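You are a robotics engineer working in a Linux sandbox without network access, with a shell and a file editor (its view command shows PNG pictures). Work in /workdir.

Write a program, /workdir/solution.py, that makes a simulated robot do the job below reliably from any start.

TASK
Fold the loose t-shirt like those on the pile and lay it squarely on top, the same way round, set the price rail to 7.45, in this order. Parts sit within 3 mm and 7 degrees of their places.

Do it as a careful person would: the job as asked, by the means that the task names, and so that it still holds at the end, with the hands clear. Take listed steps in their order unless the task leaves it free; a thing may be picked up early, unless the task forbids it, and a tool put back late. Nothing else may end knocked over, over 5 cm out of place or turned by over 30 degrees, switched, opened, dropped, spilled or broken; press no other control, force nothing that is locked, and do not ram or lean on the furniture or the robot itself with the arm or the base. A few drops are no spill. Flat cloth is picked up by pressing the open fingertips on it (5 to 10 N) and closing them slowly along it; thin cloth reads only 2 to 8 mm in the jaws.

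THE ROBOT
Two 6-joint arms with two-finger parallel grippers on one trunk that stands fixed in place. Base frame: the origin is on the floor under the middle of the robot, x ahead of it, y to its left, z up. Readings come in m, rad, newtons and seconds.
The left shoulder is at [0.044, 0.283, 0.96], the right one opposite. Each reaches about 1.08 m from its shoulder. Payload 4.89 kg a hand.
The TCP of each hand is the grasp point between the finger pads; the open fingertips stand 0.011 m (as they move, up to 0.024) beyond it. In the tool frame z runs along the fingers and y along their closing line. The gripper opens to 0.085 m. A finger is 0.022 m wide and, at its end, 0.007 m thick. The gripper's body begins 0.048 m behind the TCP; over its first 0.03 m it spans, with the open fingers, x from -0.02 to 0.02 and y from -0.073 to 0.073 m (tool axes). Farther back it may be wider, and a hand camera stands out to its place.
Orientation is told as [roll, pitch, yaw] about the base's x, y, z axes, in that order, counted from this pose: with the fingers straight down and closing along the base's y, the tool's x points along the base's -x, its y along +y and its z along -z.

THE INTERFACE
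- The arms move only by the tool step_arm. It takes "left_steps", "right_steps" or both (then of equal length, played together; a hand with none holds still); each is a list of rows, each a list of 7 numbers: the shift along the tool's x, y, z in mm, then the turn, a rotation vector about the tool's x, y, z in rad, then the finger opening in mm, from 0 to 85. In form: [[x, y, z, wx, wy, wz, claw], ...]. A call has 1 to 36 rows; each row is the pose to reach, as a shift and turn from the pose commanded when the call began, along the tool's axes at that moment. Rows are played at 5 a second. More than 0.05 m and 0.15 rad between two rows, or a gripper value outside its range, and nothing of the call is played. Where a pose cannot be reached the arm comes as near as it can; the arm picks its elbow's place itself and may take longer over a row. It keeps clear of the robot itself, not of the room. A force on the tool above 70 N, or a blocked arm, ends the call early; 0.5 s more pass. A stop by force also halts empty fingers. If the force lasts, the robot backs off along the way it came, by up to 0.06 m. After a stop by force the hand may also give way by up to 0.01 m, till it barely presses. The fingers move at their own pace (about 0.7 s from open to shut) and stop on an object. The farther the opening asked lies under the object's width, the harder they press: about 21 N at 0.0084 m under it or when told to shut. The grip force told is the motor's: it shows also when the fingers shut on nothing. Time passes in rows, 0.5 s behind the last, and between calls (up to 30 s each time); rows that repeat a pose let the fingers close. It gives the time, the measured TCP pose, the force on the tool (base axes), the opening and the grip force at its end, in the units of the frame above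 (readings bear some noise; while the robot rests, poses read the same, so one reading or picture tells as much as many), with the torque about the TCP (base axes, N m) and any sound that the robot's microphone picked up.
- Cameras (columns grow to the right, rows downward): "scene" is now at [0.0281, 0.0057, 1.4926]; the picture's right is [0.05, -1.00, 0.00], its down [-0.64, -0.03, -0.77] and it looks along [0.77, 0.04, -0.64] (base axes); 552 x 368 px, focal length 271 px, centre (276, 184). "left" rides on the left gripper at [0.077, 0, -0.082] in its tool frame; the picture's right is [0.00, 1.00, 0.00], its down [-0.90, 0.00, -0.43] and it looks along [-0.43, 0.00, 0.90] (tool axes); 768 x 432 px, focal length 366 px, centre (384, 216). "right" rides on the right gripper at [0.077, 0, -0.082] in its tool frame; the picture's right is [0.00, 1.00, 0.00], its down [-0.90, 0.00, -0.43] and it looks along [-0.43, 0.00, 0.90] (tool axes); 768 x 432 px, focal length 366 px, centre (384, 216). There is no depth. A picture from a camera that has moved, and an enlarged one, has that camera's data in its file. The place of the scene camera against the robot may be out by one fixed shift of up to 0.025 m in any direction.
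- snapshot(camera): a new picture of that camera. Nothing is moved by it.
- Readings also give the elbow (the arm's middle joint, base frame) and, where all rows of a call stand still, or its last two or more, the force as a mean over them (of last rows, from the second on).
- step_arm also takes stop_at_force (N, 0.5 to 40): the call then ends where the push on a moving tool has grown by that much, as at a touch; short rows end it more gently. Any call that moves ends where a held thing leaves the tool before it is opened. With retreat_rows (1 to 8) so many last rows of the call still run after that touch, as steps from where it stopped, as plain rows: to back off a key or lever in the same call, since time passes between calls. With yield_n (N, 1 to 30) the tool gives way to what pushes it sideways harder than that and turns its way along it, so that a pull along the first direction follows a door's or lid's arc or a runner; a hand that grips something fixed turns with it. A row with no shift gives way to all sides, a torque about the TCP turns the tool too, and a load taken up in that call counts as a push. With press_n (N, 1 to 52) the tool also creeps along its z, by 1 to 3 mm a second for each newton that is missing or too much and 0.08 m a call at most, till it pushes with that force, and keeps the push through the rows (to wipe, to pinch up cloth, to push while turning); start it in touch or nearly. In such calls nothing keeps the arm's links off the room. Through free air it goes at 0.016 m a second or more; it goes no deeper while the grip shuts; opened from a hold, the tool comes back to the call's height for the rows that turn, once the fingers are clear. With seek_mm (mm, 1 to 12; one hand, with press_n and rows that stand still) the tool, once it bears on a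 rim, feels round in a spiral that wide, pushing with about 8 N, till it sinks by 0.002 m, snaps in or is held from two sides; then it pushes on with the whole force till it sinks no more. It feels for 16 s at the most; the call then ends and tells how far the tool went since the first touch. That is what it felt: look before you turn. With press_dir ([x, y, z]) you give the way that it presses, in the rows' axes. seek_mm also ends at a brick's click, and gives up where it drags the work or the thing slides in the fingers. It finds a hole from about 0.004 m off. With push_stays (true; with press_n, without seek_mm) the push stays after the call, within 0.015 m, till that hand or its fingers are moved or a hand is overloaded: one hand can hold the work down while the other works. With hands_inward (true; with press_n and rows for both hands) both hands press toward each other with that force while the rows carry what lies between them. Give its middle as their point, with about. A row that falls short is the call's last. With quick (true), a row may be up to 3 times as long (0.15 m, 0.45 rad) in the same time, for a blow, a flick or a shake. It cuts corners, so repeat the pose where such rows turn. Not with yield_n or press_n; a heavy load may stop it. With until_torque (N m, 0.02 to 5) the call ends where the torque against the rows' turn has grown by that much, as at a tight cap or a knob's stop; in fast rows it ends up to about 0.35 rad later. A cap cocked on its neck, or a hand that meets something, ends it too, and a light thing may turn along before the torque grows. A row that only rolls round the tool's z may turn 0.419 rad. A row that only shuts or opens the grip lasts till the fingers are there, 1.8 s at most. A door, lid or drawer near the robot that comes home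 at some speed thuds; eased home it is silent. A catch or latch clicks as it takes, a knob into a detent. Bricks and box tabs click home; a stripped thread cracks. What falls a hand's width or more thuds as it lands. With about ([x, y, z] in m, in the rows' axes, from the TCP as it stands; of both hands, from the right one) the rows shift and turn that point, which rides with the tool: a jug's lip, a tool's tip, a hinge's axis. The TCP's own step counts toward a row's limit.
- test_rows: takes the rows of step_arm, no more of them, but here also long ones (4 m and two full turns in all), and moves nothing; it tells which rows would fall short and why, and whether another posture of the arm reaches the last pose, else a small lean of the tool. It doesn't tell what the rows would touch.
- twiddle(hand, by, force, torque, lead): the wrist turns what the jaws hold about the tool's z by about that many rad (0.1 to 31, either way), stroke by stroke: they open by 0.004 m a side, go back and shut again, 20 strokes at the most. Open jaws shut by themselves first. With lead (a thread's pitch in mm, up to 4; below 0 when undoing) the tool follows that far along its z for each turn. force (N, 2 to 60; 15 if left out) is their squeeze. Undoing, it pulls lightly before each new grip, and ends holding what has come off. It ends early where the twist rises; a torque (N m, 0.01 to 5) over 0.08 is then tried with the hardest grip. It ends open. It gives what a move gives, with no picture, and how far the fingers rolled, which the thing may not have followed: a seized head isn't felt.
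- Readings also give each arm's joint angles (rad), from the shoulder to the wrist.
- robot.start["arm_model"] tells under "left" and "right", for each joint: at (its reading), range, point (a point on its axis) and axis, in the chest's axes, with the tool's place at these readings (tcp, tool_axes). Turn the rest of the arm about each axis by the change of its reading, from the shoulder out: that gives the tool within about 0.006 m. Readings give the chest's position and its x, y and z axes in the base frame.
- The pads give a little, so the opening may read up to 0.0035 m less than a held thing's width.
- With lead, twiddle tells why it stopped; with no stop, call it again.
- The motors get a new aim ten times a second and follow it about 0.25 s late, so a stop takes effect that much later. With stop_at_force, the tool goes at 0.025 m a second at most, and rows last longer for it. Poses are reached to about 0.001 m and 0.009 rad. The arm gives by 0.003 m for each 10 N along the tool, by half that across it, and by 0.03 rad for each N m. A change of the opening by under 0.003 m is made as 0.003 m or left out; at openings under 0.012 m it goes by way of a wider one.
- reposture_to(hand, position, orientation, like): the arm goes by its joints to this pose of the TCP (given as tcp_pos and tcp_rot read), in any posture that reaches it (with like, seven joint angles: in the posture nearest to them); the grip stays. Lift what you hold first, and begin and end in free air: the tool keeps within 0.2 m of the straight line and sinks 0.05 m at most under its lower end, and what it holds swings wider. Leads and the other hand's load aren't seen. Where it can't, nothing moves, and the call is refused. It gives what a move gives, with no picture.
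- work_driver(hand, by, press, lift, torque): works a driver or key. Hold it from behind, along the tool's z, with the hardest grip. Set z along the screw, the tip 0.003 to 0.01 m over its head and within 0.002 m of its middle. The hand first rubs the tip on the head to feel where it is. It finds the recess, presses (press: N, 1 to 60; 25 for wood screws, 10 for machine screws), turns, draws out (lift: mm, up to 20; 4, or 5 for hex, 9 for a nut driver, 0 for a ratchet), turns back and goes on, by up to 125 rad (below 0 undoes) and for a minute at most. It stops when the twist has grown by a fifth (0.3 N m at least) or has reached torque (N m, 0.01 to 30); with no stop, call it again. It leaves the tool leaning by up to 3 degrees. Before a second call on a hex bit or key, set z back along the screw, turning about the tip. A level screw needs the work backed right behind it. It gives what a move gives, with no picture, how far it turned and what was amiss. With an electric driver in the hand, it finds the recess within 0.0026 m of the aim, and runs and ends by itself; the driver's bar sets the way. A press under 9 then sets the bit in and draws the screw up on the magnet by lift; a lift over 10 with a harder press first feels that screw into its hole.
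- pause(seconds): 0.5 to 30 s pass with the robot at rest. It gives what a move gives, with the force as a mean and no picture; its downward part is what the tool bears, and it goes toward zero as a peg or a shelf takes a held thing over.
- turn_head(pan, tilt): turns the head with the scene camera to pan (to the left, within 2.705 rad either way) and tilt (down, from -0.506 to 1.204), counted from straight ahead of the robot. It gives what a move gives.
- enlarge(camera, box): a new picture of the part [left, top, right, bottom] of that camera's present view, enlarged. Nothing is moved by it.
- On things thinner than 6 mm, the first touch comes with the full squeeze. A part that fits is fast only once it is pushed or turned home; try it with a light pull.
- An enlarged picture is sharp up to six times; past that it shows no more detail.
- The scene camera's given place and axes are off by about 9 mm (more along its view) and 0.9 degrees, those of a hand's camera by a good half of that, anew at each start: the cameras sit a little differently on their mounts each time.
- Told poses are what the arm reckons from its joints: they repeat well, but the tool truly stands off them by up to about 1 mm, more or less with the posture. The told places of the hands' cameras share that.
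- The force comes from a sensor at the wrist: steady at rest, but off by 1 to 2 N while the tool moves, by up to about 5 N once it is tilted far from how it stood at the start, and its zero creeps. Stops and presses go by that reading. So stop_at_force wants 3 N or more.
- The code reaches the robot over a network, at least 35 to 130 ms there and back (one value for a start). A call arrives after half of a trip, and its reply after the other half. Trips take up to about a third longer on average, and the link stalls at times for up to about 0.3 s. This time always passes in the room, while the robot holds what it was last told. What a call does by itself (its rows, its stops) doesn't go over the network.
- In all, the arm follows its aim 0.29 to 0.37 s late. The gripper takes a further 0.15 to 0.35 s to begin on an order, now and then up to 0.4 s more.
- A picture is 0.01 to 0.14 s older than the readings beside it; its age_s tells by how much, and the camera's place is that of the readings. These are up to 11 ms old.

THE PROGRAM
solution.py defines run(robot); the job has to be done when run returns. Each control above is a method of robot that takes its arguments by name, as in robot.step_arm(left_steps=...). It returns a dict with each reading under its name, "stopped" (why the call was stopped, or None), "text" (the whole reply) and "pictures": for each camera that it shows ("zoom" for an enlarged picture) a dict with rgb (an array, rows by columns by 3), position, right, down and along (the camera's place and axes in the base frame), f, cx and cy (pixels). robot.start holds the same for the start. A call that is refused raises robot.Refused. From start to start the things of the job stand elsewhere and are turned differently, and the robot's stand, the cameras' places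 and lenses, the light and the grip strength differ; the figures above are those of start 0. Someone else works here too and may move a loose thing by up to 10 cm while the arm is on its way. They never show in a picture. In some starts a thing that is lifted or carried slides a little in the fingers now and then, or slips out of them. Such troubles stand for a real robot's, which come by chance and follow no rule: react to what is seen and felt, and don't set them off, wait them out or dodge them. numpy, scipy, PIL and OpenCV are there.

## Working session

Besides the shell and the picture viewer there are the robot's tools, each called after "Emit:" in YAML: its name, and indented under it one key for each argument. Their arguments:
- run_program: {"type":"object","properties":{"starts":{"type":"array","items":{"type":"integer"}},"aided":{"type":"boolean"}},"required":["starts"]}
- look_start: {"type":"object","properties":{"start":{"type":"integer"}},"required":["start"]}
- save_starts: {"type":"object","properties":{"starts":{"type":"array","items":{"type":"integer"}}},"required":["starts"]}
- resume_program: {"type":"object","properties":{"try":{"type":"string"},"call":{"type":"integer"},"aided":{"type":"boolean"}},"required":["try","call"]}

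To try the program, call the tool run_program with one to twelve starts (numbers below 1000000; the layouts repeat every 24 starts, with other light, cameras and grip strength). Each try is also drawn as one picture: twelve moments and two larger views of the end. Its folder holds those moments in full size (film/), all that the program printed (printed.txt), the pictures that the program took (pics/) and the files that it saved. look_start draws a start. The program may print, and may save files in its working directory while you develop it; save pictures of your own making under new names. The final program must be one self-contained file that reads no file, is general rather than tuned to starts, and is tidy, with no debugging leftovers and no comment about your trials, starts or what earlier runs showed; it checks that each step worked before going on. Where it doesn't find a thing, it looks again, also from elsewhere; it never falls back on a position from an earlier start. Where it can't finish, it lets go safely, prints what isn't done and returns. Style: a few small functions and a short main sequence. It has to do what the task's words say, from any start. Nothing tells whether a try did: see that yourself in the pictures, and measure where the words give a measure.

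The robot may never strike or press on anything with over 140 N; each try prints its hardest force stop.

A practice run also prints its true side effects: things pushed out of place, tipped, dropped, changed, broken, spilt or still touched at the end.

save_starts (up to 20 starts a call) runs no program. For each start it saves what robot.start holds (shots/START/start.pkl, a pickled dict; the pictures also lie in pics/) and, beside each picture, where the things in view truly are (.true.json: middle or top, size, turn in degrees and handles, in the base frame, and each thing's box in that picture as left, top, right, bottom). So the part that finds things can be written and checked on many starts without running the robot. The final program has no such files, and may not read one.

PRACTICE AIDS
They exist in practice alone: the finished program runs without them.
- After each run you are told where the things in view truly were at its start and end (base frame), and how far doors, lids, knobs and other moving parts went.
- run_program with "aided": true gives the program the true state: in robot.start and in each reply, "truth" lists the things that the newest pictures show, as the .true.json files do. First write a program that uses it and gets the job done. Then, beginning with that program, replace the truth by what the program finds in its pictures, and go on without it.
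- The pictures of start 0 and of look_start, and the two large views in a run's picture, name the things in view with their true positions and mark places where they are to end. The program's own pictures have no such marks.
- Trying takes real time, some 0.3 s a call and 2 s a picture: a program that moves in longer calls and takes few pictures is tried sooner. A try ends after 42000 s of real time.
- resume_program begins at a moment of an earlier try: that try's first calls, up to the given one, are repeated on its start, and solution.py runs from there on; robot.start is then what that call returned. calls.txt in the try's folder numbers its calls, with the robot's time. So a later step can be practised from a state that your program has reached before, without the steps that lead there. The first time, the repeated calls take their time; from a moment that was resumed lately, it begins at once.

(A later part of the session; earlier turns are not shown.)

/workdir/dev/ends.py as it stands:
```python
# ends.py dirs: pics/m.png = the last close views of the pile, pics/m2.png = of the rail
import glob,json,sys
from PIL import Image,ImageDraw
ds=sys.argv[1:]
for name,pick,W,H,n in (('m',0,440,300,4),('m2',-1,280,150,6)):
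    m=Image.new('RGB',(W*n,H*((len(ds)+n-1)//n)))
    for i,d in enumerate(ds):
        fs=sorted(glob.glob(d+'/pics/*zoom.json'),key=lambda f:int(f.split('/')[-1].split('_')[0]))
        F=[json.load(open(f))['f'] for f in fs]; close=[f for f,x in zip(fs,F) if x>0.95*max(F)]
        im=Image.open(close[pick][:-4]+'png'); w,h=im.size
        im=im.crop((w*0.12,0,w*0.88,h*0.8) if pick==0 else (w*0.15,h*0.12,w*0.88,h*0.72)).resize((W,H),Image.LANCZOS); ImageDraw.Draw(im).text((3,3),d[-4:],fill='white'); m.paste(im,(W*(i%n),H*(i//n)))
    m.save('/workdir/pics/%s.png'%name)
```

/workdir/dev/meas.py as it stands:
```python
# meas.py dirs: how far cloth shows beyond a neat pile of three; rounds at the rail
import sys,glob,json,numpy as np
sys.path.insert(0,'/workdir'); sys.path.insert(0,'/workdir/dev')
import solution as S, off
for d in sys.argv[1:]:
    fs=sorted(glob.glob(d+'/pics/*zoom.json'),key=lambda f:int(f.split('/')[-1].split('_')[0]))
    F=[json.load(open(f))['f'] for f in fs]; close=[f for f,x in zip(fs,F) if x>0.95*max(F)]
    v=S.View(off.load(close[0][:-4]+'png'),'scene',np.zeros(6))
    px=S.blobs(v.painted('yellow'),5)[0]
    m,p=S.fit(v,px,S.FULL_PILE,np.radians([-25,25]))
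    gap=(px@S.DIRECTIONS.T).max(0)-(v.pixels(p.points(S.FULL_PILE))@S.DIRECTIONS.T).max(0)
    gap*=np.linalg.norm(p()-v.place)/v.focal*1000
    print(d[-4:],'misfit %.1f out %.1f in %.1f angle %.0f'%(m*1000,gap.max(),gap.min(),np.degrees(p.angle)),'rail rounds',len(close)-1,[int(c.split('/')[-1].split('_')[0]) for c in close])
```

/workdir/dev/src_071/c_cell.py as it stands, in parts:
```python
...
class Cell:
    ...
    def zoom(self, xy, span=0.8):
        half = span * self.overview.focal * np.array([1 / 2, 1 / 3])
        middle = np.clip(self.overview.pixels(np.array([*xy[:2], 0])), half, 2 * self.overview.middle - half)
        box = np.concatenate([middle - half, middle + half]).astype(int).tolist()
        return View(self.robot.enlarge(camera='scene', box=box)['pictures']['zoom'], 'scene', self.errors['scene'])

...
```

View /workdir/pics/m.png

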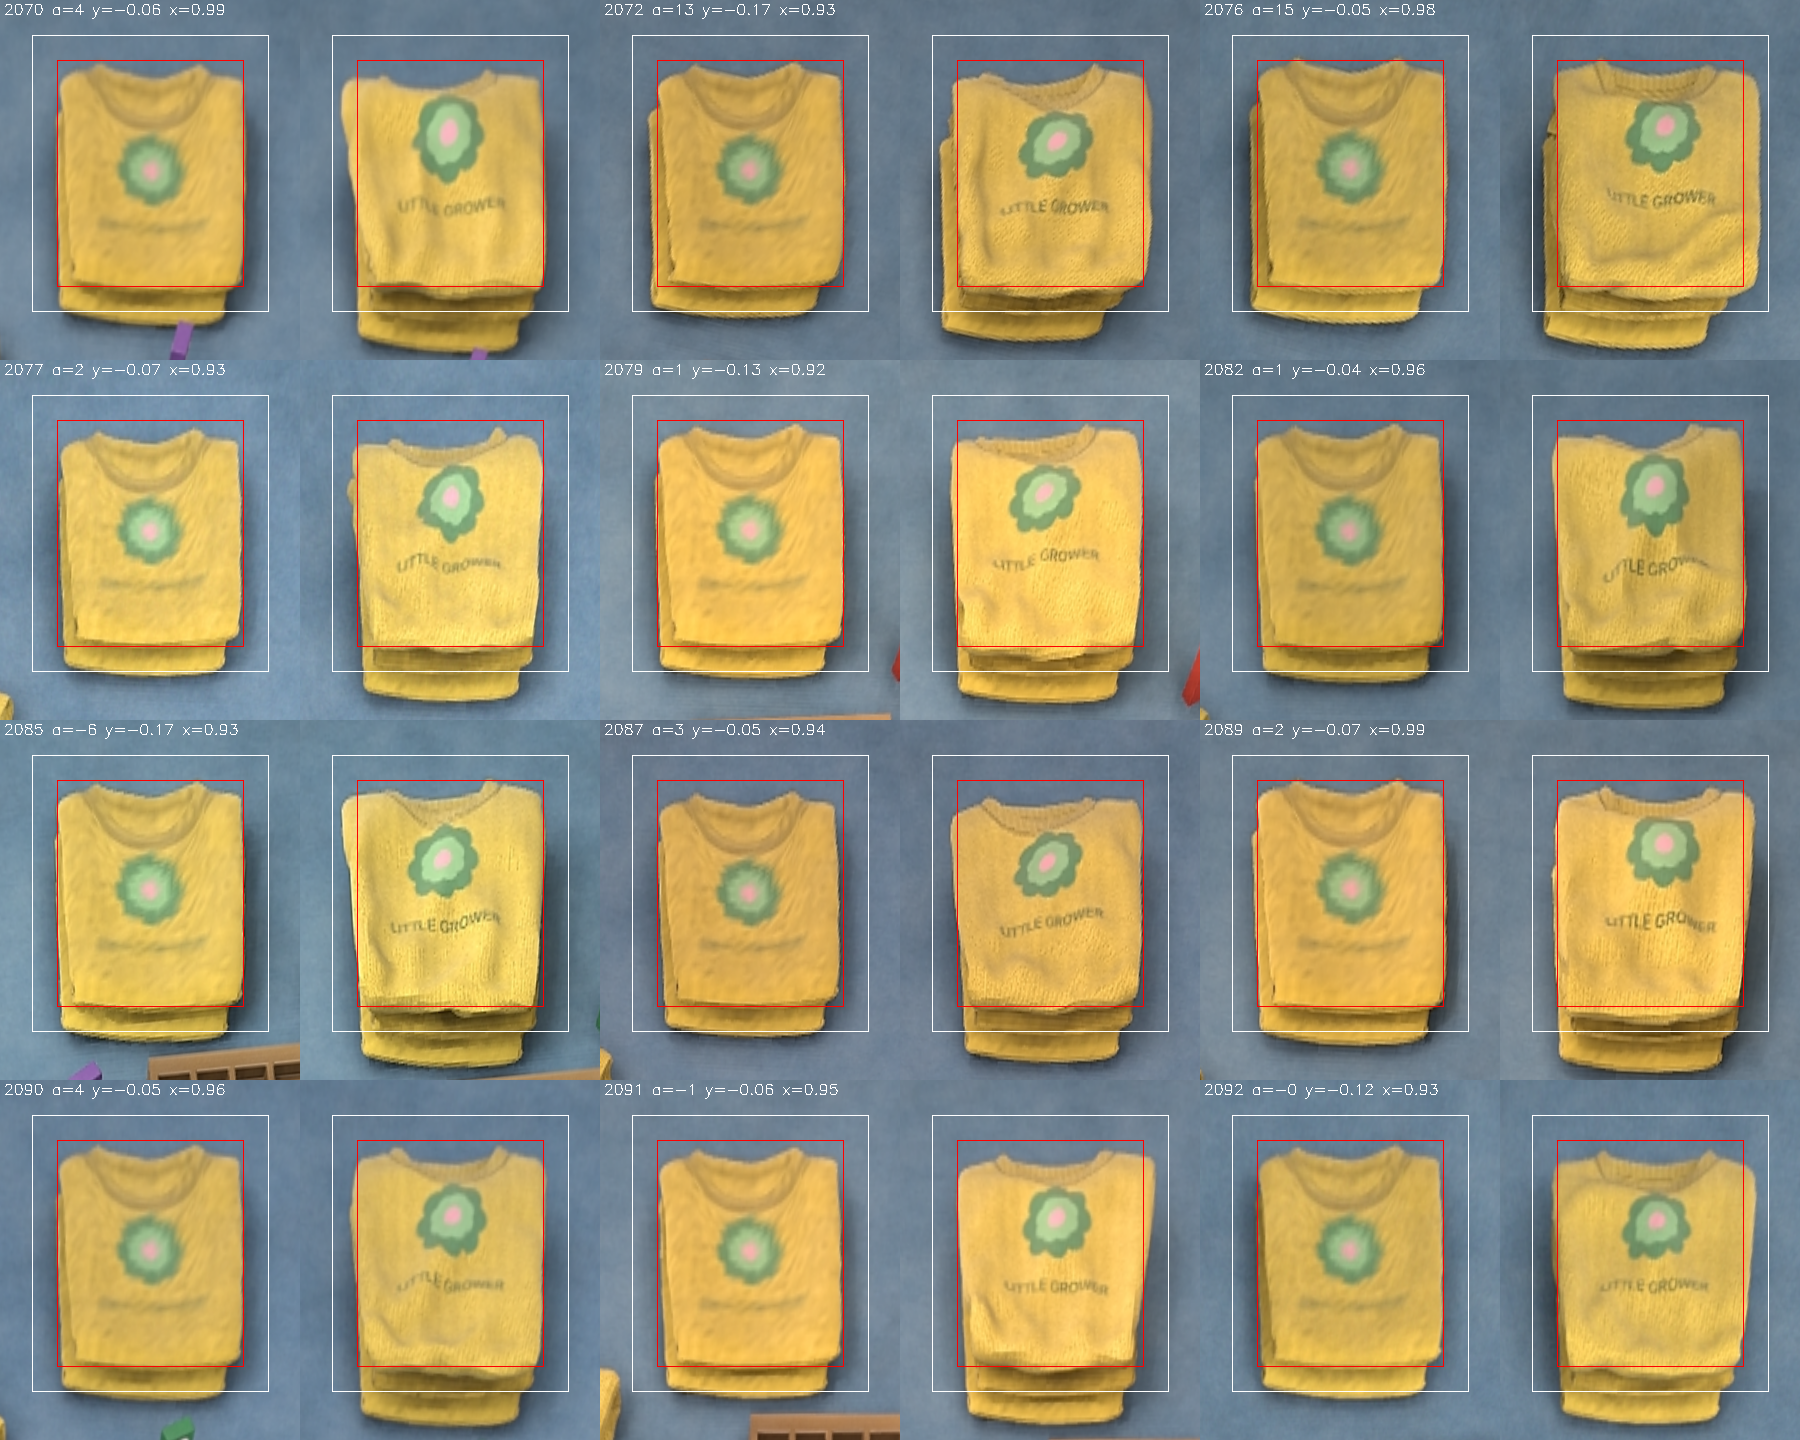

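Emit:
run_program:
  starts: [2093,2095,2097,2098,2099,2102,2104,2105,2107,2108,2110,2112]

```text
start 2093: the program ran to its end; ended at 529 s after 267 calls; force stops 0; side effects: none; picture: runs/072_start2093/film.png
truly, at the start (base frame, m): yellow t-shirt middle [0.894, 0.246, 0.742], its own corners (two of the hem, then the upper outer ends) [[0.656, 0.091, 0.742], [0.672, 0.424, 0.742], [1.02, 0.487, 0.743], [0.998, -0.01, 0.743]], the middle of its top edge [1.097, 0.238, 0.742], 100% lying open; price rail middle [0.722, -0.24, 0.753], turned -89.0 degrees; green pound tile middle [0.655, -0.205, 0.766], turned 78.0 degrees; red seven tile middle [0.765, -0.02, 0.766], turned 93.0 degrees; black point tile middle [0.754, -0.419, 0.766], turned -49.0 degrees; blue four tile middle [0.757, -0.069, 0.766], turned -74.0 degrees; purple five tile middle [0.693, -0.374, 0.766], turned 58.0 degrees
truly, at the end (base frame, m): yellow t-shirt middle [0.946, -0.255, 0.795], its own corners (two of the hem, then the upper outer ends) [[1.014, -0.196, 0.786], [1.026, -0.281, 0.785], [1.0, -0.272, 0.794], [1.016, -0.254, 0.799]], the middle of its top edge [1.069, -0.24, 0.776], 31% lying open; price rail middle [0.723, -0.241, 0.753], turned -89.0 degrees; green pound tile middle [0.721, -0.164, 0.779], turned 91.0 degrees; red seven tile middle [0.723, -0.203, 0.779], turned 91.0 degrees; black point tile middle [0.723, -0.24, 0.779], turned 91.0 degrees; blue four tile middle [0.724, -0.279, 0.779], turned -89.0 degrees; purple five tile middle [0.724, -0.317, 0.779], turned 91.0 degrees; blue seed tube middle [0.736, -0.85, 0.769], turned -90.0 degrees; soil tamper middle [0.803, -0.85, 0.775], turned -90.0 degrees

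start 2095: the program ran to its end; ended at 714 s after 368 calls; force stops 0; side effects: none; picture: runs/072_start2095/film.png
truly, at the start (base frame, m): yellow t-shirt middle [0.887, 0.335, 0.742], its own corners (two of the hem, then the upper outer ends) [[0.652, 0.174, 0.742], [0.66, 0.507, 0.742], [1.008, 0.585, 0.743], [0.996, 0.081, 0.743]], the middle of its top edge [1.09, 0.331, 0.742], 100% lying open; price rail middle [0.691, -0.182, 0.753], turned -93.0 degrees; green pound tile middle [0.771, -0.358, 0.766], turned -25.0 degrees; red seven tile middle [0.721, 0.081, 0.766], turned -142.0 degrees; black point tile middle [0.622, 0.152, 0.766], turned 20.0 degrees; blue four tile middle [0.636, -0.095, 0.766], turned 95.0 degrees; purple five tile middle [0.787, 0.082, 0.766], turned -117.0 degrees; folded yellow t-shirt middle [0.922, -0.1, 0.771], turned -93.0 degrees; folded yellow t-shirt middle [0.92, -0.1, 0.75], turned -96.0 degrees
truly, at the end (base frame, m): yellow t-shirt middle [0.91, -0.097, 0.795], its own corners (two of the hem, then the upper outer ends) [[1.007, -0.044, 0.784], [0.991, -0.137, 0.788], [0.955, -0.081, 0.79], [0.969, -0.095, 0.804]], the middle of its top edge [1.025, -0.102, 0.783], 28% lying open; price rail middle [0.689, -0.182, 0.753], turned -93.0 degrees; green pound tile middle [0.693, -0.106, 0.779], turned 87.0 degrees; red seven tile middle [0.691, -0.145, 0.779], turned -93.0 degrees; black point tile middle [0.689, -0.182, 0.779], turned 87.0 degrees; blue four tile middle [0.687, -0.22, 0.779], turned 87.0 degrees; purple five tile middle [0.685, -0.258, 0.779], turned -93.0 degrees; blue seed tube middle [0.736, -0.75, 0.769], turned -90.0 degrees; soil tamper middle [0.803, -0.75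, 0.775], turned -90.0 degrees; dust blower middle [0.736, -0.816, 0.782], turned -90.0 degrees; purple seed tube middle [0.669, -0.882, 0.769], turned -90.0 degrees; yellow seed tube middle [0.803, -0.816, 0.769], turned -90.0 degrees; red seed tube middle [0.736, -0.882, 0.769], turned -90.0 degrees

start 2097: the program ran to its end; ended at 539 s after 277 calls; force stops 0; side effects: none; picture: runs/072_start2097/film.png
truly, at the start (base frame, m): yellow t-shirt middle [0.861, 0.341, 0.742], its own corners (two of the hem, then the upper outer ends) [[0.622, 0.185, 0.742], [0.638, 0.518, 0.742], [0.988, 0.587, 0.743], [0.964, 0.083, 0.743]], the middle of its top edge [1.064, 0.331, 0.742], 100% lying open; price rail middle [0.709, -0.293, 0.753], turned -87.0 degrees; green pound tile middle [0.622, -0.218, 0.766], turned -2.0 degrees; red seven tile middle [0.724, -0.06, 0.766], turned -131.0 degrees; black point tile middle [0.775, -0.014, 0.766], turned 119.0 degrees; blue four tile middle [0.683, -0.003, 0.766], turned -85.0 degrees; purple five tile middle [0.645, -0.313, 0.766], turned 48.0 degrees; folded yellow t-shirt middle [0.946, -0.123, 0.771], turned -89.0 degrees; folded yellow t-shirt middle [0.945, -0.12, 0.75], turned -91.0 degrees
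truly, at the end (base frame, m): yellow t-shirt middle [0.931, -0.118, 0.796], its own corners (two of the hem, then the upper outer ends) [[1.016, -0.096, 0.787], [1.005, -0.161, 0.791], [0.996, -0.13, 0.792], [0.978, -0.116, 0.804]], the middle of its top edge [1.05, -0.12, 0.783], 30% lying open; price rail middle [0.705, -0.293, 0.753], turned -87.0 degrees; green pound tile middle [0.702, -0.217, 0.779], turned 93.0 degrees; red seven tile middle [0.703, -0.255, 0.779], turned -88.0 degrees; black point tile middle [0.705, -0.293, 0.779], turned 92.0 degrees; blue four tile middle [0.707, -0.33, 0.779], turned -87.0 degrees; purple five tile middle [0.708, -0.368, 0.779], turned 93.0 degrees; blue seed tube middle [0.736, -0.75, 0.769], turned -90.0 degrees; soil tamper middle [0.803, -0.75, 0.775], turned -90.0 degrees; dust blower middle [0.736, -0.816, 0.782], turned -90.0 degrees; purple seed tube middle [0.669, -0.882, 0.769], turned -90.0 degrees; yellow seed tube middle [0.803, -0.816, 0.769], turned -90.0 degrees; red seed tube middle [0.736, -0.882, 0.769], turned -90.0 degrees

start 2098: the program ran to its end; ended at 650 s after 336 calls; force stops 0; side effects: none; picture: runs/072_start2098/film.png
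truly, at the start (base frame, m): yellow t-shirt middle [0.923, 0.347, 0.742], its own corners (two of the hem, then the upper outer ends) [[0.668, 0.219, 0.742], [0.72, 0.548, 0.742], [1.076, 0.578, 0.743], [0.996, 0.08, 0.742]], the middle of its top edge [1.123, 0.315, 0.742], 100% lying open; price rail middle [0.763, -0.166, 0.753], turned -90.0 degrees; green pound tile middle [0.702, -0.129, 0.766], turned 102.0 degrees; red seven tile middle [0.713, 0.069, 0.766], turned 101.0 degrees; black point tile middle [0.792, 0.026, 0.766], turned -130.0 degrees; blue four tile middle [0.853, 0.122, 0.766], turned 116.0 degrees; purple five tile middle [0.745, -0.013, 0.766], turned -91.0 degrees
truly, at the end (base frame, m): yellow t-shirt middle [0.936, -0.154, 0.795], its own corners (two of the hem, then the upper outer ends) [[1.002, -0.065, 0.801], [1.029, -0.152, 0.789], [0.973, -0.117, 0.789], [0.982, -0.15, 0.804]], the middle of its top edge [1.039, -0.109, 0.783], 29% lying open; price rail middle [0.764, -0.165, 0.753], turned -90.0 degrees; green pound tile middle [0.763, -0.089, 0.779], turned 90.0 degrees; red seven tile middle [0.763, -0.127, 0.779], turned 90.0 degrees; black point tile middle [0.764, -0.164, 0.779], turned -89.0 degrees; blue four tile middle [0.765, -0.202, 0.779], turned 90.0 degrees; purple five tile middle [0.765, -0.24, 0.779], turned -90.0 degrees; blue seed tube middle [0.786, -0.75, 0.769], turned -90.0 degrees; dust blower middle [0.786, -0.816, 0.782], turned -90.0 degrees; soil tamper middle [0.853, -0.75, 0.775], turned -90.0 degrees; purple seed tube middle [0.719, -0.882, 0.769], turned -90.0 degrees; yellow seed tube middle [0.853, -0.816, 0.769], turned -90.0 degrees; red seed tube middle [0.786, -0.882, 0.769], turned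 -90.0 degrees

start 2099: the program ran to its end; ended at 464 s after 249 calls; force stops 0; side effects: none; picture: runs/072_start2099/film.png
truly, at the start (base frame, m): yellow t-shirt middle [0.862, 0.259, 0.742], its own corners (two of the hem, then the upper outer ends) [[0.63, 0.093, 0.742], [0.631, 0.426, 0.742], [0.978, 0.511, 0.743], [0.977, 0.006, 0.743]], the middle of its top edge [1.065, 0.258, 0.742], 100% lying open; price rail middle [0.705, -0.217, 0.753], turned -92.0 degrees; green pound tile middle [0.641, -0.248, 0.766], turned -2.0 degrees; red seven tile middle [0.77, 0.017, 0.766], turned -133.0 degrees; black point tile middle [0.682, -0.407, 0.766], turned 63.0 degrees; blue four tile middle [0.748, -0.369, 0.766], turned -148.0 degrees; purple five tile middle [0.646, -0.188, 0.766], turned -62.0 degrees; folded yellow t-shirt middle [0.92, -0.183, 0.771], turned -67.0 degrees; folded yellow t-shirt middle [0.918, -0.181, 0.75], turned -70.0 degrees
truly, at the end (base frame, m): yellow t-shirt middle [0.914, -0.165, 0.796], its own corners (two of the hem, then the upper outer ends) [[0.985, -0.075, 0.792], [0.995, -0.177, 0.79], [0.966, -0.152, 0.79], [0.971, -0.156, 0.803]], the middle of its top edge [1.021, -0.129, 0.783], 29% lying open; price rail middle [0.705, -0.214, 0.753], turned -92.0 degrees; green pound tile middle [0.707, -0.138, 0.779], turned 88.0 degrees; red seven tile middle [0.706, -0.176, 0.779], turned -92.0 degrees; black point tile middle [0.705, -0.214, 0.779], turned 88.0 degrees; blue four tile middle [0.704, -0.252, 0.779], turned -92.0 degrees; purple five tile middle [0.704, -0.29, 0.779], turned 88.0 degrees; blue seed tube middle [0.736, -0.85, 0.769], turned -90.0 degrees; soil tamper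 middle [0.803, -0.85, 0.775], turned -90.0 degrees

start 2102: the program ran to its end; ended at 544 s after 276 calls; force stops 0; side effects: none; picture: runs/072_start2102/film.png
truly, at the start (base frame, m): yellow t-shirt middle [0.885, 0.231, 0.742], its own corners (two of the hem, then the upper outer ends) [[0.665, 0.05, 0.742], [0.643, 0.382, 0.742], [0.984, 0.49, 0.743], [1.016, -0.013, 0.743]], the middle of its top edge [1.088, 0.244, 0.742], 100% lying open; price rail middle [0.72, -0.26, 0.753], turned -90.0 degrees; green pound tile middle [0.65, -0.386, 0.766], turned -94.0 degrees; red seven tile middle [0.656, -0.08, 0.766], turned 16.0 degrees; black point tile middle [0.75, -0.045, 0.766], turned 49.0 degrees; blue four tile middle [0.628, -0.189, 0.766], turned -151.0 degrees; purple five tile middle [0.805, -0.057, 0.766], turned 89.0 degrees
truly, at the end (base frame, m): yellow t-shirt middle [0.95, -0.201, 0.796], its own corners (two of the hem, then the upper outer ends) [[1.027, -0.122, 0.79], [1.029, -0.22, 0.787], [0.984, -0.203, 0.793], [1.002, -0.201, 0.805]], the middle of its top edge [1.063, -0.175, 0.783], 29% lying open; price rail middle [0.719, -0.26, 0.753], turned -90.0 degrees; green pound tile middle [0.719, -0.183, 0.779], turned -91.0 degrees; red seven tile middle [0.719, -0.221, 0.779], turned 91.0 degrees; black point tile middle [0.719, -0.259, 0.779], turned 90.0 degrees; blue four tile middle [0.719, -0.297, 0.779], turned -90.0 degrees; purple five tile middle [0.719, -0.336, 0.779], turned 90.0 degrees; blue seed tube middle [0.736, -0.85, 0.769], turned -90.0 degrees; soil tamper middle [0.803, -0.85, 0.775], turned -90.0 degrees

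start 2104: the program ran to its end; ended at 610 s after 318 calls; force stops 0; side effects: none; picture: runs/072_start2104/film.png
truly, at the start (base frame, m): yellow t-shirt middle [0.874, 0.31, 0.742], its own corners (two of the hem, then the upper outer ends) [[0.643, 0.143, 0.742], [0.643, 0.476, 0.742], [0.989, 0.562, 0.743], [0.989, 0.057, 0.743]], the middle of its top edge [1.077, 0.31, 0.742], 100% lying open; price rail middle [0.719, -0.143, 0.753], turned -86.0 degrees; green pound tile middle [0.778, 0.112, 0.766], turned 104.0 degrees; red seven tile middle [0.627, 0.052, 0.766], turned 86.0 degrees; black point tile middle [0.723, -0.312, 0.766], turned 127.0 degrees; blue four tile middle [0.756, 0.031, 0.766], turned 62.0 degrees; purple five tile middle [0.737, -0.389, 0.766], turned -108.0 degrees
truly, at the end (base frame, m): yellow t-shirt middle [0.967, -0.121, 0.796], its own corners (two of the hem, then the upper outer ends) [[1.029, -0.047, 0.785], [1.04, -0.135, 0.788], [1.006, -0.117, 0.797], [1.027, -0.118, 0.801]], the middle of its top edge [1.083, -0.103, 0.783], 29% lying open; price rail middle [0.715, -0.142, 0.753], turned -86.0 degrees; green pound tile middle [0.709, -0.066, 0.779], turned -86.0 degrees; red seven tile middle [0.712, -0.104, 0.779], turned 94.0 degrees; black point tile middle [0.715, -0.141, 0.779], turned -86.0 degrees; blue four tile middle [0.718, -0.179, 0.779], turned 95.0 degrees; purple five tile middle [0.721, -0.217, 0.779], turned -85.0 degrees; blue seed tube middle [0.736, -0.75, 0.769], turned -90.0 degrees; soil tamper middle [0.803, -0.75, 0.775], turned -90.0 degrees; dust blower middle [0.736, -0.816, 0.782], turned -90.0 degrees; purple seed tube middle [0.669, -0.882, 0.769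], turned -90.0 degrees; yellow seed tube middle [0.803, -0.816, 0.769], turned -90.0 degrees; red seed tube middle [0.736, -0.882, 0.769], turned -90.0 degrees

start 2105: the program ran to its end; ended at 638 s after 328 calls; force stops 0; side effects: none; picture: runs/072_start2105/film.png
truly, at the start (base frame, m): yellow t-shirt middle [0.869, 0.252, 0.742], its own corners (two of the hem, then the upper outer ends) [[0.616, 0.121, 0.742], [0.664, 0.45, 0.742], [1.019, 0.485, 0.743], [0.946, -0.015, 0.743]], the middle of its top edge [1.07, 0.222, 0.742], 100% lying open; price rail middle [0.717, -0.225, 0.753], turned -93.0 degrees; green pound tile middle [0.708, -0.506, 0.766], turned 179.0 degrees; red seven tile middle [0.749, -0.053, 0.766], turned 44.0 degrees; black point tile middle [0.639, -0.333, 0.766], turned 4.0 degrees; blue four tile middle [0.806, -0.326, 0.766], turned -120.0 degrees; purple five tile middle [0.779, -0.258, 0.766], turned -75.0 degrees
truly, at the end (base frame, m): yellow t-shirt middle [1.018, -0.222, 0.797], its own corners (two of the hem, then the upper outer ends) [[1.108, -0.164, 0.788], [1.082, -0.244, 0.791], [1.057, -0.223, 0.796], [1.069, -0.213, 0.802]], the middle of its top edge [1.133, -0.216, 0.783], 28% lying open; price rail middle [0.713, -0.223, 0.753], turned -93.0 degrees; green pound tile middle [0.717, -0.147, 0.779], turned -93.0 degrees; red seven tile middle [0.715, -0.186, 0.779], turned -94.0 degrees; black point tile middle [0.713, -0.224, 0.779], turned 88.0 degrees; blue four tile middle [0.711, -0.261, 0.779], turned -93.0 degrees; purple five tile middle [0.709, -0.299, 0.779], turned 87.0 degrees; blue seed tube middle [0.736, -0.85, 0.769], turned -90.0 degrees; soil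 tamper middle [0.803, -0.85, 0.775], turned -90.0 degrees

start 2107: the program ran to its end; ended at 619 s after 321 calls; force stops 0; side effects: none; picture: runs/072_start2107/film.png
truly, at the start (base frame, m): yellow t-shirt middle [0.963, 0.315, 0.742], its own corners (two of the hem, then the upper outer ends) [[0.711, 0.182, 0.742], [0.757, 0.512, 0.742], [1.112, 0.549, 0.743], [1.042, 0.049, 0.743]], the middle of its top edge [1.164, 0.287, 0.742], 100% lying open; price rail middle [0.762, -0.227, 0.753], turned -96.0 degrees; green pound tile middle [0.681, -0.164, 0.766], turned -146.0 degrees; red seven tile middle [0.732, 0.049, 0.766], turned -17.0 degrees; black point tile middle [0.721, -0.018, 0.766], turned -178.0 degrees; blue four tile middle [0.825, -0.391, 0.766], turned -132.0 degrees; purple five tile middle [0.782, -0.016, 0.766], turned 28.0 degrees
truly, at the end (base frame, m): yellow t-shirt middle [0.962, -0.215, 0.795], its own corners (two of the hem, then the upper outer ends) [[1.068, -0.21, 0.791], [1.04, -0.249, 0.802], [1.012, -0.247, 0.805], [0.977, -0.234, 0.807]], the middle of its top edge [1.069, -0.23, 0.787], 28% lying open; price rail middle [0.763, -0.227, 0.753], turned -96.0 degrees; green pound tile middle [0.771, -0.151, 0.779], turned -95.0 degrees; red seven tile middle [0.767, -0.189, 0.779], turned 84.0 degrees; black point tile middle [0.763, -0.227, 0.779], turned -96.0 degrees; blue four tile middle [0.759, -0.264, 0.779], turned -96.0 degrees; purple five tile middle [0.755, -0.302, 0.779], turned 84.0 degrees; blue seed tube middle [0.786, -0.8, 0.769], turned -90.0 degrees; soil tamper middle [0.853, -0.8, 0.775], turned -90.0 degrees; dust blower middle [0.786, -0.866, 0.782], turned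 -90.0 degrees

start 2108: the program ran to its end; ended at 526 s after 274 calls; force stops 0; side effects: none; picture: runs/072_start2108/film.png
truly, at the start (base frame, m): yellow t-shirt middle [0.871, 0.23, 0.742], its own corners (two of the hem, then the upper outer ends) [[0.637, 0.067, 0.742], [0.643, 0.4, 0.742], [0.991, 0.48, 0.743], [0.981, -0.025, 0.743]], the middle of its top edge [1.074, 0.226, 0.742], 100% lying open; price rail middle [0.652, -0.187, 0.753], turned -92.0 degrees; green pound tile middle [0.653, -0.446, 0.766], turned -9.0 degrees; red seven tile middle [0.654, -0.01, 0.766], turned 15.0 degrees; black point tile middle [0.747, -0.293, 0.766], turned -110.0 degrees; blue four tile middle [0.752, -0.366, 0.766], turned 170.0 degrees; purple five tile middle [0.678, -0.057, 0.766], turned -18.0 degrees; folded yellow t-shirt middle [0.959, -0.253, 0.771], turned -122.0 degrees
truly, at the end (base frame, m): yellow t-shirt middle [0.935, -0.238, 0.796], its own corners (two of the hem, then the upper outer ends) [[1.053, -0.229, 0.786], [0.987, -0.29, 0.793], [0.983, -0.253, 0.792], [0.971, -0.287, 0.806]], the middle of its top edge [1.032, -0.298, 0.783], 29% lying open; price rail middle [0.652, -0.187, 0.753], turned -92.0 degrees; green pound tile middle [0.654, -0.111, 0.779], turned 87.0 degrees; red seven tile middle [0.653, -0.149, 0.779], turned 88.0 degrees; black point tile middle [0.652, -0.187, 0.779], turned -92.0 degrees; blue four tile middle [0.65, -0.224, 0.779], turned -92.0 degrees; purple five tile middle [0.649, -0.262, 0.779], turned 88.0 degrees; blue seed tube middle [0.736, -0.85, 0.769], turned -90.0 degrees; soil tamper middle [0.803, -0.85, 0.775], turned -90.0 degrees

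start 2110: the program ran to its end; ended at 567 s after 271 calls; force stops 0; side effects: none; picture: runs/072_start2110/film.png
truly, at the start (base frame, m): yellow t-shirt middle [0.899, 0.238, 0.742], its own corners (two of the hem, then the upper outer ends) [[0.682, 0.053, 0.742], [0.655, 0.385, 0.742], [0.993, 0.499, 0.743], [1.034, -0.004, 0.743]], the middle of its top edge [1.101, 0.255, 0.742], 100% lying open; price rail middle [0.695, -0.262, 0.753], turned -83.0 degrees; green pound tile middle [0.626, -0.395, 0.766], turned 63.0 degrees; red seven tile middle [0.62, -0.195, 0.766], turned 99.0 degrees; black point tile middle [0.687, -0.409, 0.766], turned 15.0 degrees; blue four tile middle [0.683, -0.039, 0.766], turned -115.0 degrees; purple five tile middle [0.742, -0.04, 0.766], turned -127.0 degrees; folded yellow t-shirt middle [0.896, -0.326, 0.771], turned -93.0 degrees; folded yellow t-shirt middle [0.895, -0.325, 0.75], turned -96.0 degrees
truly, at the end (base frame, m): yellow t-shirt middle [0.884, -0.334, 0.796], its own corners (two of the hem, then the upper outer ends) [[0.967, -0.311, 0.789], [0.959, -0.368, 0.785], [0.937, -0.325, 0.789], [0.929, -0.361, 0.803]], the middle of its top edge [1.001, -0.351, 0.783], 29% lying open; price rail middle [0.692, -0.258, 0.753], turned -84.0 degrees; green pound tile middle [0.683, -0.183, 0.779], turned 96.0 degrees; red seven tile middle [0.687, -0.22, 0.779], turned 97.0 degrees; black point tile middle [0.691, -0.259, 0.779], turned 96.0 degrees; blue four tile middle [0.695, -0.296, 0.779], turned -84.0 degrees; purple five tile middle [0.699, -0.334, 0.779], turned -84.0 degrees; blue seed tube middle [0.736, -0.85, 0.769], turned -90.0 degrees; soil tamper middle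 [0.803, -0.85, 0.775], turned -90.0 degrees

start 2112: the program ran to its end; ended at 496 s after 250 calls; force stops 0; side effects: none; picture: runs/072_start2112/film.png
truly, at the start (base frame, m): yellow t-shirt middle [0.864, 0.236, 0.742], its own corners (two of the hem, then the upper outer ends) [[0.639, 0.061, 0.742], [0.627, 0.394, 0.742], [0.97, 0.492, 0.743], [0.988, -0.012, 0.743]], the middle of its top edge [1.067, 0.243, 0.742], 100% lying open; price rail middle [0.727, -0.258, 0.753], turned -89.0 degrees; green pound tile middle [0.725, -0.429, 0.766], turned 48.0 degrees; red seven tile middle [0.65, -0.094, 0.766], turned -138.0 degrees; black point tile middle [0.646, -0.343, 0.766], turned -120.0 degrees; blue four tile middle [0.689, 0.025, 0.766], turned 173.0 degrees; purple five tile middle [0.644, -0.275, 0.766], turned 133.0 degrees; folded yellow t-shirt middle [0.948, -0.196, 0.771], turned -59.0 degrees; folded yellow t-shirt middle [0.944, -0.198, 0.75], turned -61.0 degrees
truly, at the end (base frame, m): yellow t-shirt middle [0.938, -0.198, 0.796], its own corners (two of the hem, then the upper outer ends) [[0.985, -0.103, 0.787], [1.037, -0.201, 0.79], [0.969, -0.181, 0.789], [0.996, -0.19, 0.802]], the middle of its top edge [1.042, -0.148, 0.783], 29% lying open; price rail middle [0.729, -0.259, 0.753], turned -89.0 degrees; green pound tile middle [0.728, -0.183, 0.779], turned 91.0 degrees; red seven tile middle [0.728, -0.22, 0.779], turned -89.0 degrees; black point tile middle [0.729, -0.259, 0.779], turned -89.0 degrees; blue four tile middle [0.729, -0.296, 0.779], turned 91.0 degrees; purple five tile middle [0.73, -0.335, 0.779], turned -89.0 degrees; blue seed tube middle [0.736, -0.85, 0.769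], turned -90.0 degrees; soil tamper middle [0.803, -0.85, 0.775], turned -90.0 degrees
```

```bash
cd /workdir; for d in runs/072*; do echo "$d: $(cat $d/printed.txt)"; done; python3 -B dev/meas.py runs/072*; python3 dev/ov.py runs/072* && cp pics/m.png pics/ov072.png; python3 dev/ends.py runs/072*
```

```text
runs/072_start2093: 
runs/072_start2095: 
runs/072_start2097: 
runs/072_start2098: 
runs/072_start2099: 
runs/072_start2102: 
runs/072_start2104: 
runs/072_start2105: 
runs/072_start2107: 
runs/072_start2108: 
runs/072_start2110: 
runs/072_start2112: 
2093 misfit 4.7 out 13.8 in -3.4 angle 12 rail rounds 1 [189, 308]
2095 misfit 3.0 out 14.8 in -3.4 angle -8 rail rounds 4 [216, 340, 364, 389, 415]
2097 misfit 3.6 out 13.8 in -1.0 angle -4 rail rounds 1 [201, 318]
2098 misfit 3.5 out 12.3 in -7.1 angle 19 rail rounds 1 [270, 383]
2099 misfit 4.6 out 13.9 in -4.2 angle 22 rail rounds 1 [170, 288]
2102 misfit 3.1 out 10.3 in -4.1 angle 16 rail rounds 1 [200, 318]
2104 misfit 2.7 out 8.2 in -6.5 angle 11 rail rounds 1 [243, 361]
2105 misfit 3.5 out 10.6 in -7.8 angle 6 rail rounds 2 [228, 347, 374]
2107 misfit 3.7 out 13.0 in -4.5 angle -21 rail rounds 1 [251, 366]
2108 misfit 3.5 out 13.6 in -5.6 angle -35 rail rounds 1 [201, 315]
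2110 misfit 2.3 out 7.3 in -8.4 angle -8 rail rounds 1 [201, 314]
2112 misfit 2.2 out 8.0 in -4.9 angle 30 rail rounds 1 [167, 288]
```

View /workdir/pics/m.png

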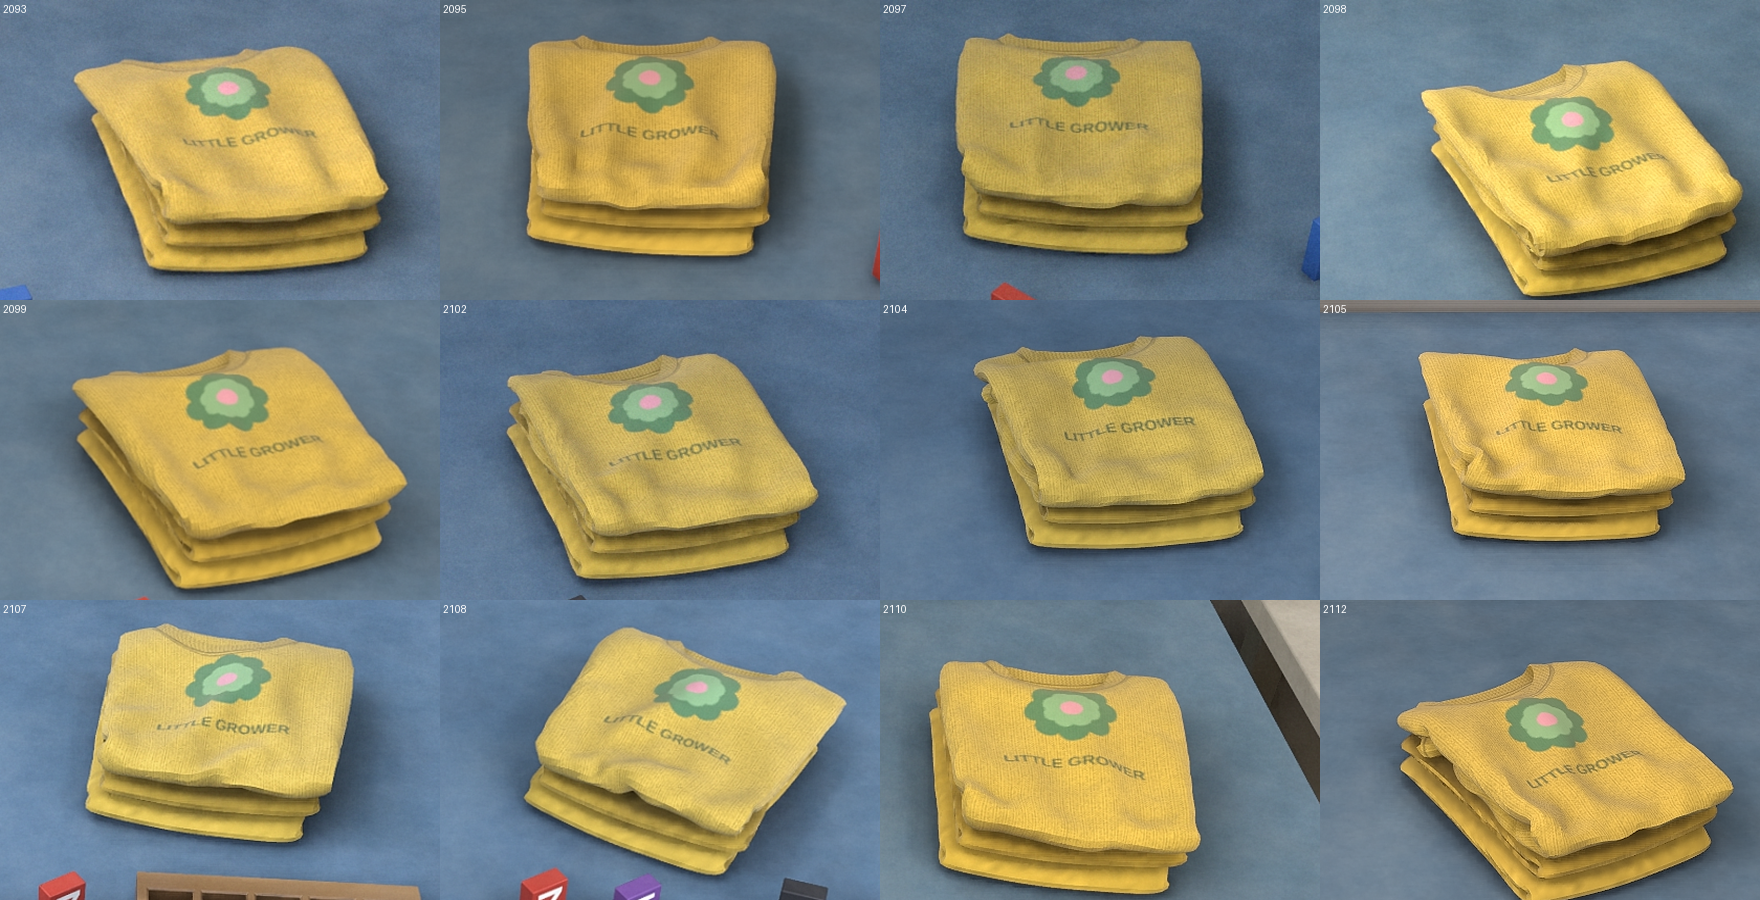

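View /workdir/pics/m2.png

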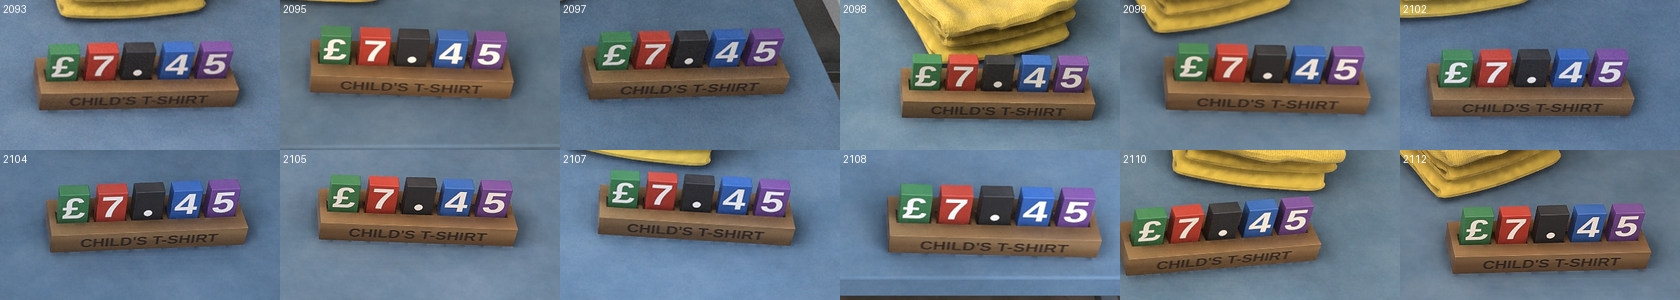

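View /workdir/pics/ov072.png

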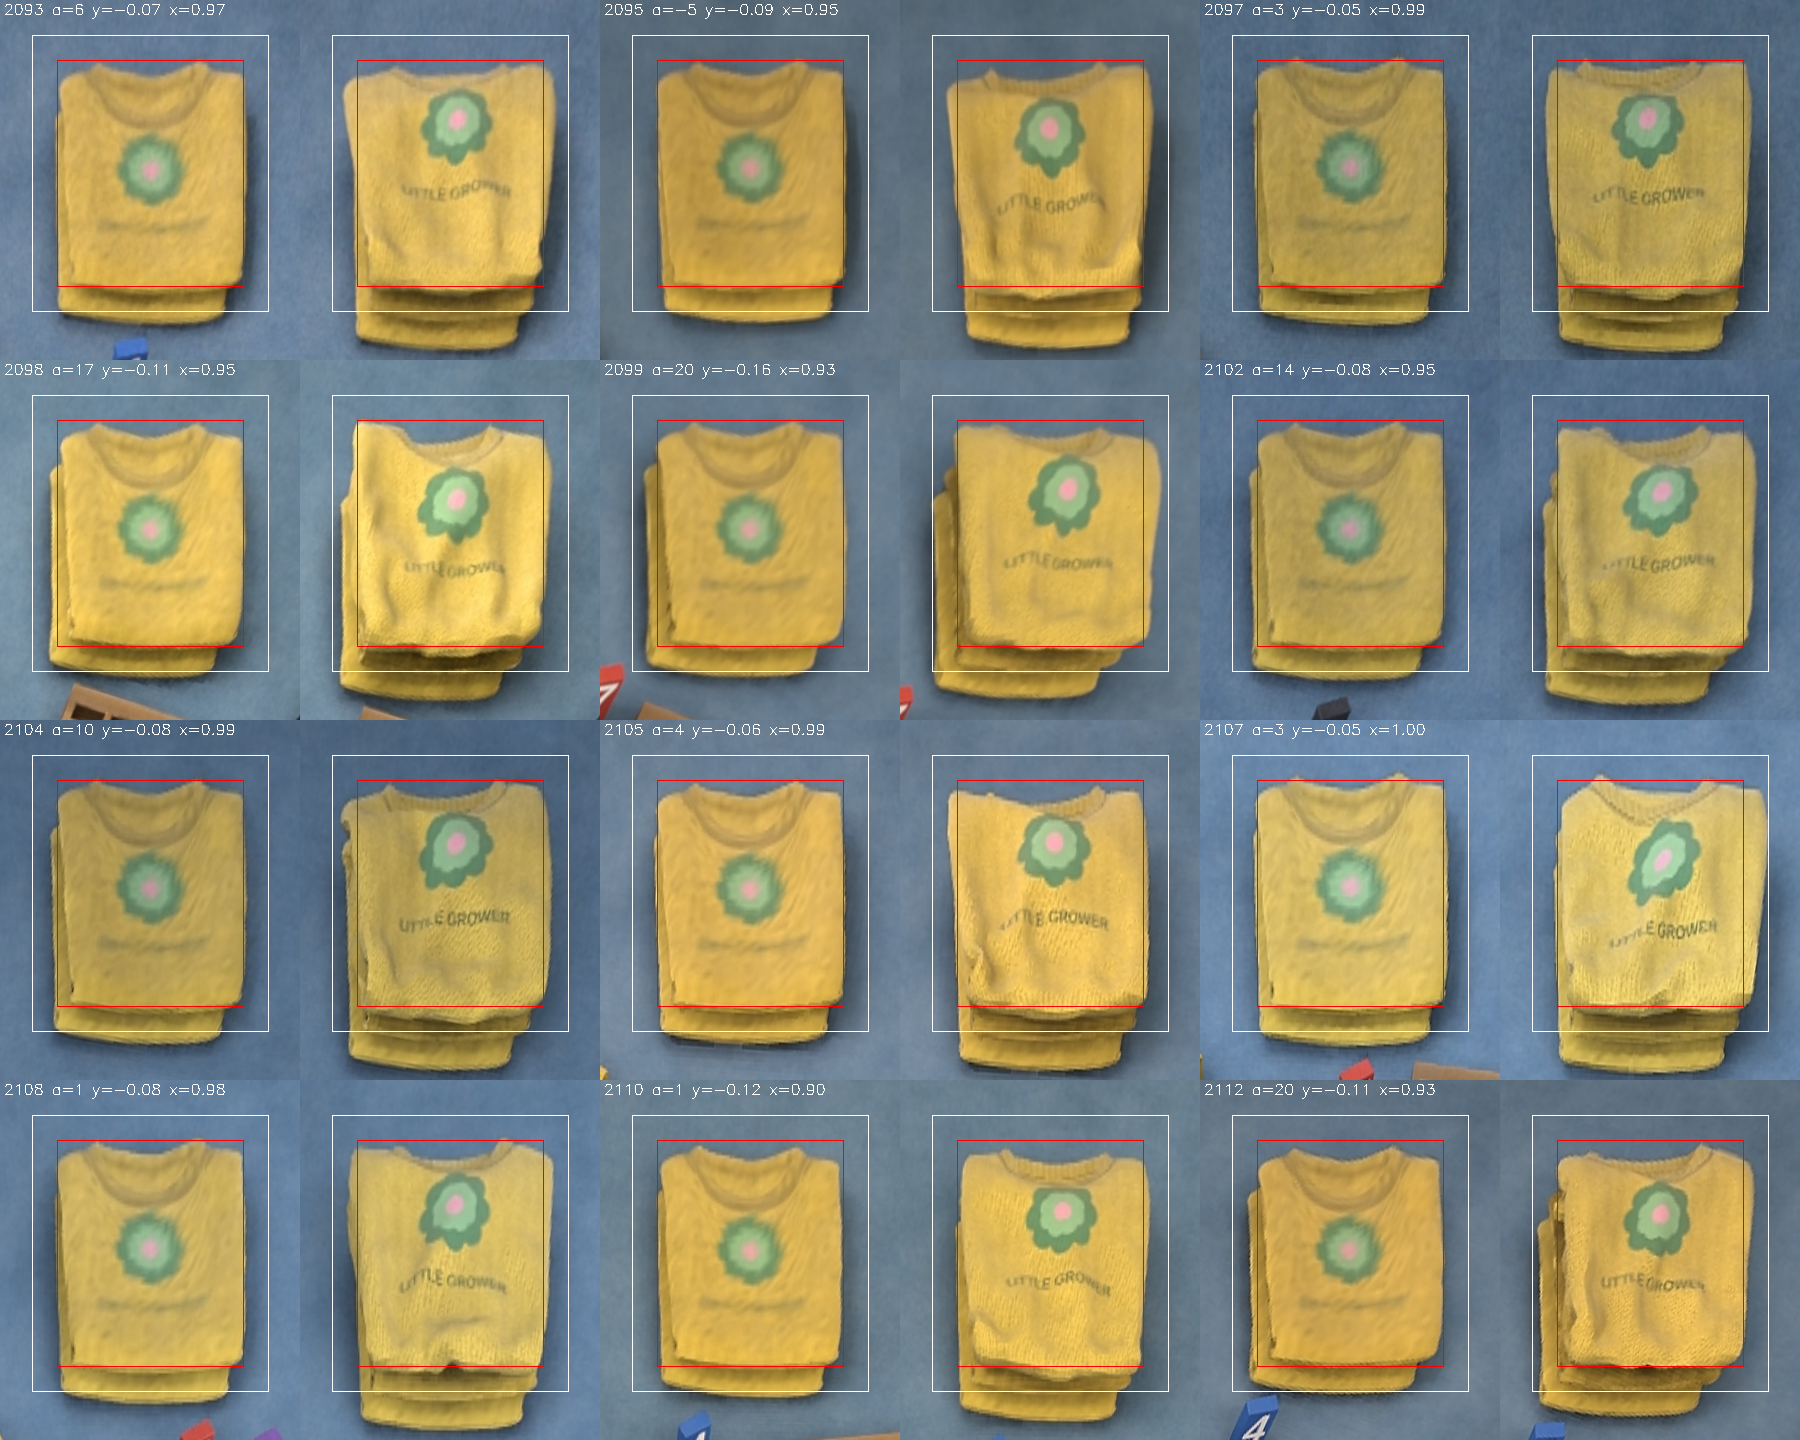

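```bash
cd /workdir && python3 -B - <<'EOF'
from PIL import Image,ImageDraw
import glob,json
num=lambda f:int(f.split('/')[-1].split('_')[0])
keep=[]
for s,first in (('2095',216),('2105',228)):
    fs=sorted(glob.glob(f'runs/072_start{s}/pics/*zoom.png'),key=num); last=-9
    for f in [f for f in fs if num(f)>first]:
        if num(f)-last>3: keep.append(f)
        last=num(f)
m=Image.new('RGB',(400*4,267*((len(keep)+3)//4)))
for i,f in enumerate(keep):
    im=Image.open(f).resize((400,267),Image.LANCZOS); ImageDraw.Draw(im).text((3,3),f[14:18]+' '+f.split('/')[-1],fill='red'); m.paste(im,(400*(i%4),267*(i//4)))
m.save('pics/m2.png')
m=Image.new('RGB',(768*2,432*2))
for i,(s,first) in enumerate((('2107',251),('2093',189),('2099',170),('2098',270))):
    f=[f for f in sorted(glob.glob(f'runs/072_start{s}/pics/*right.png'),key=num) if num(f)>first][0]
    im=Image.open(f); ImageDraw.Draw(im).text((3,3),s,fill='red'); m.paste(im,(768*(i%2),432*(i//2)))
m.save('pics/m.png')
EOF
```

```text
(no output)
```

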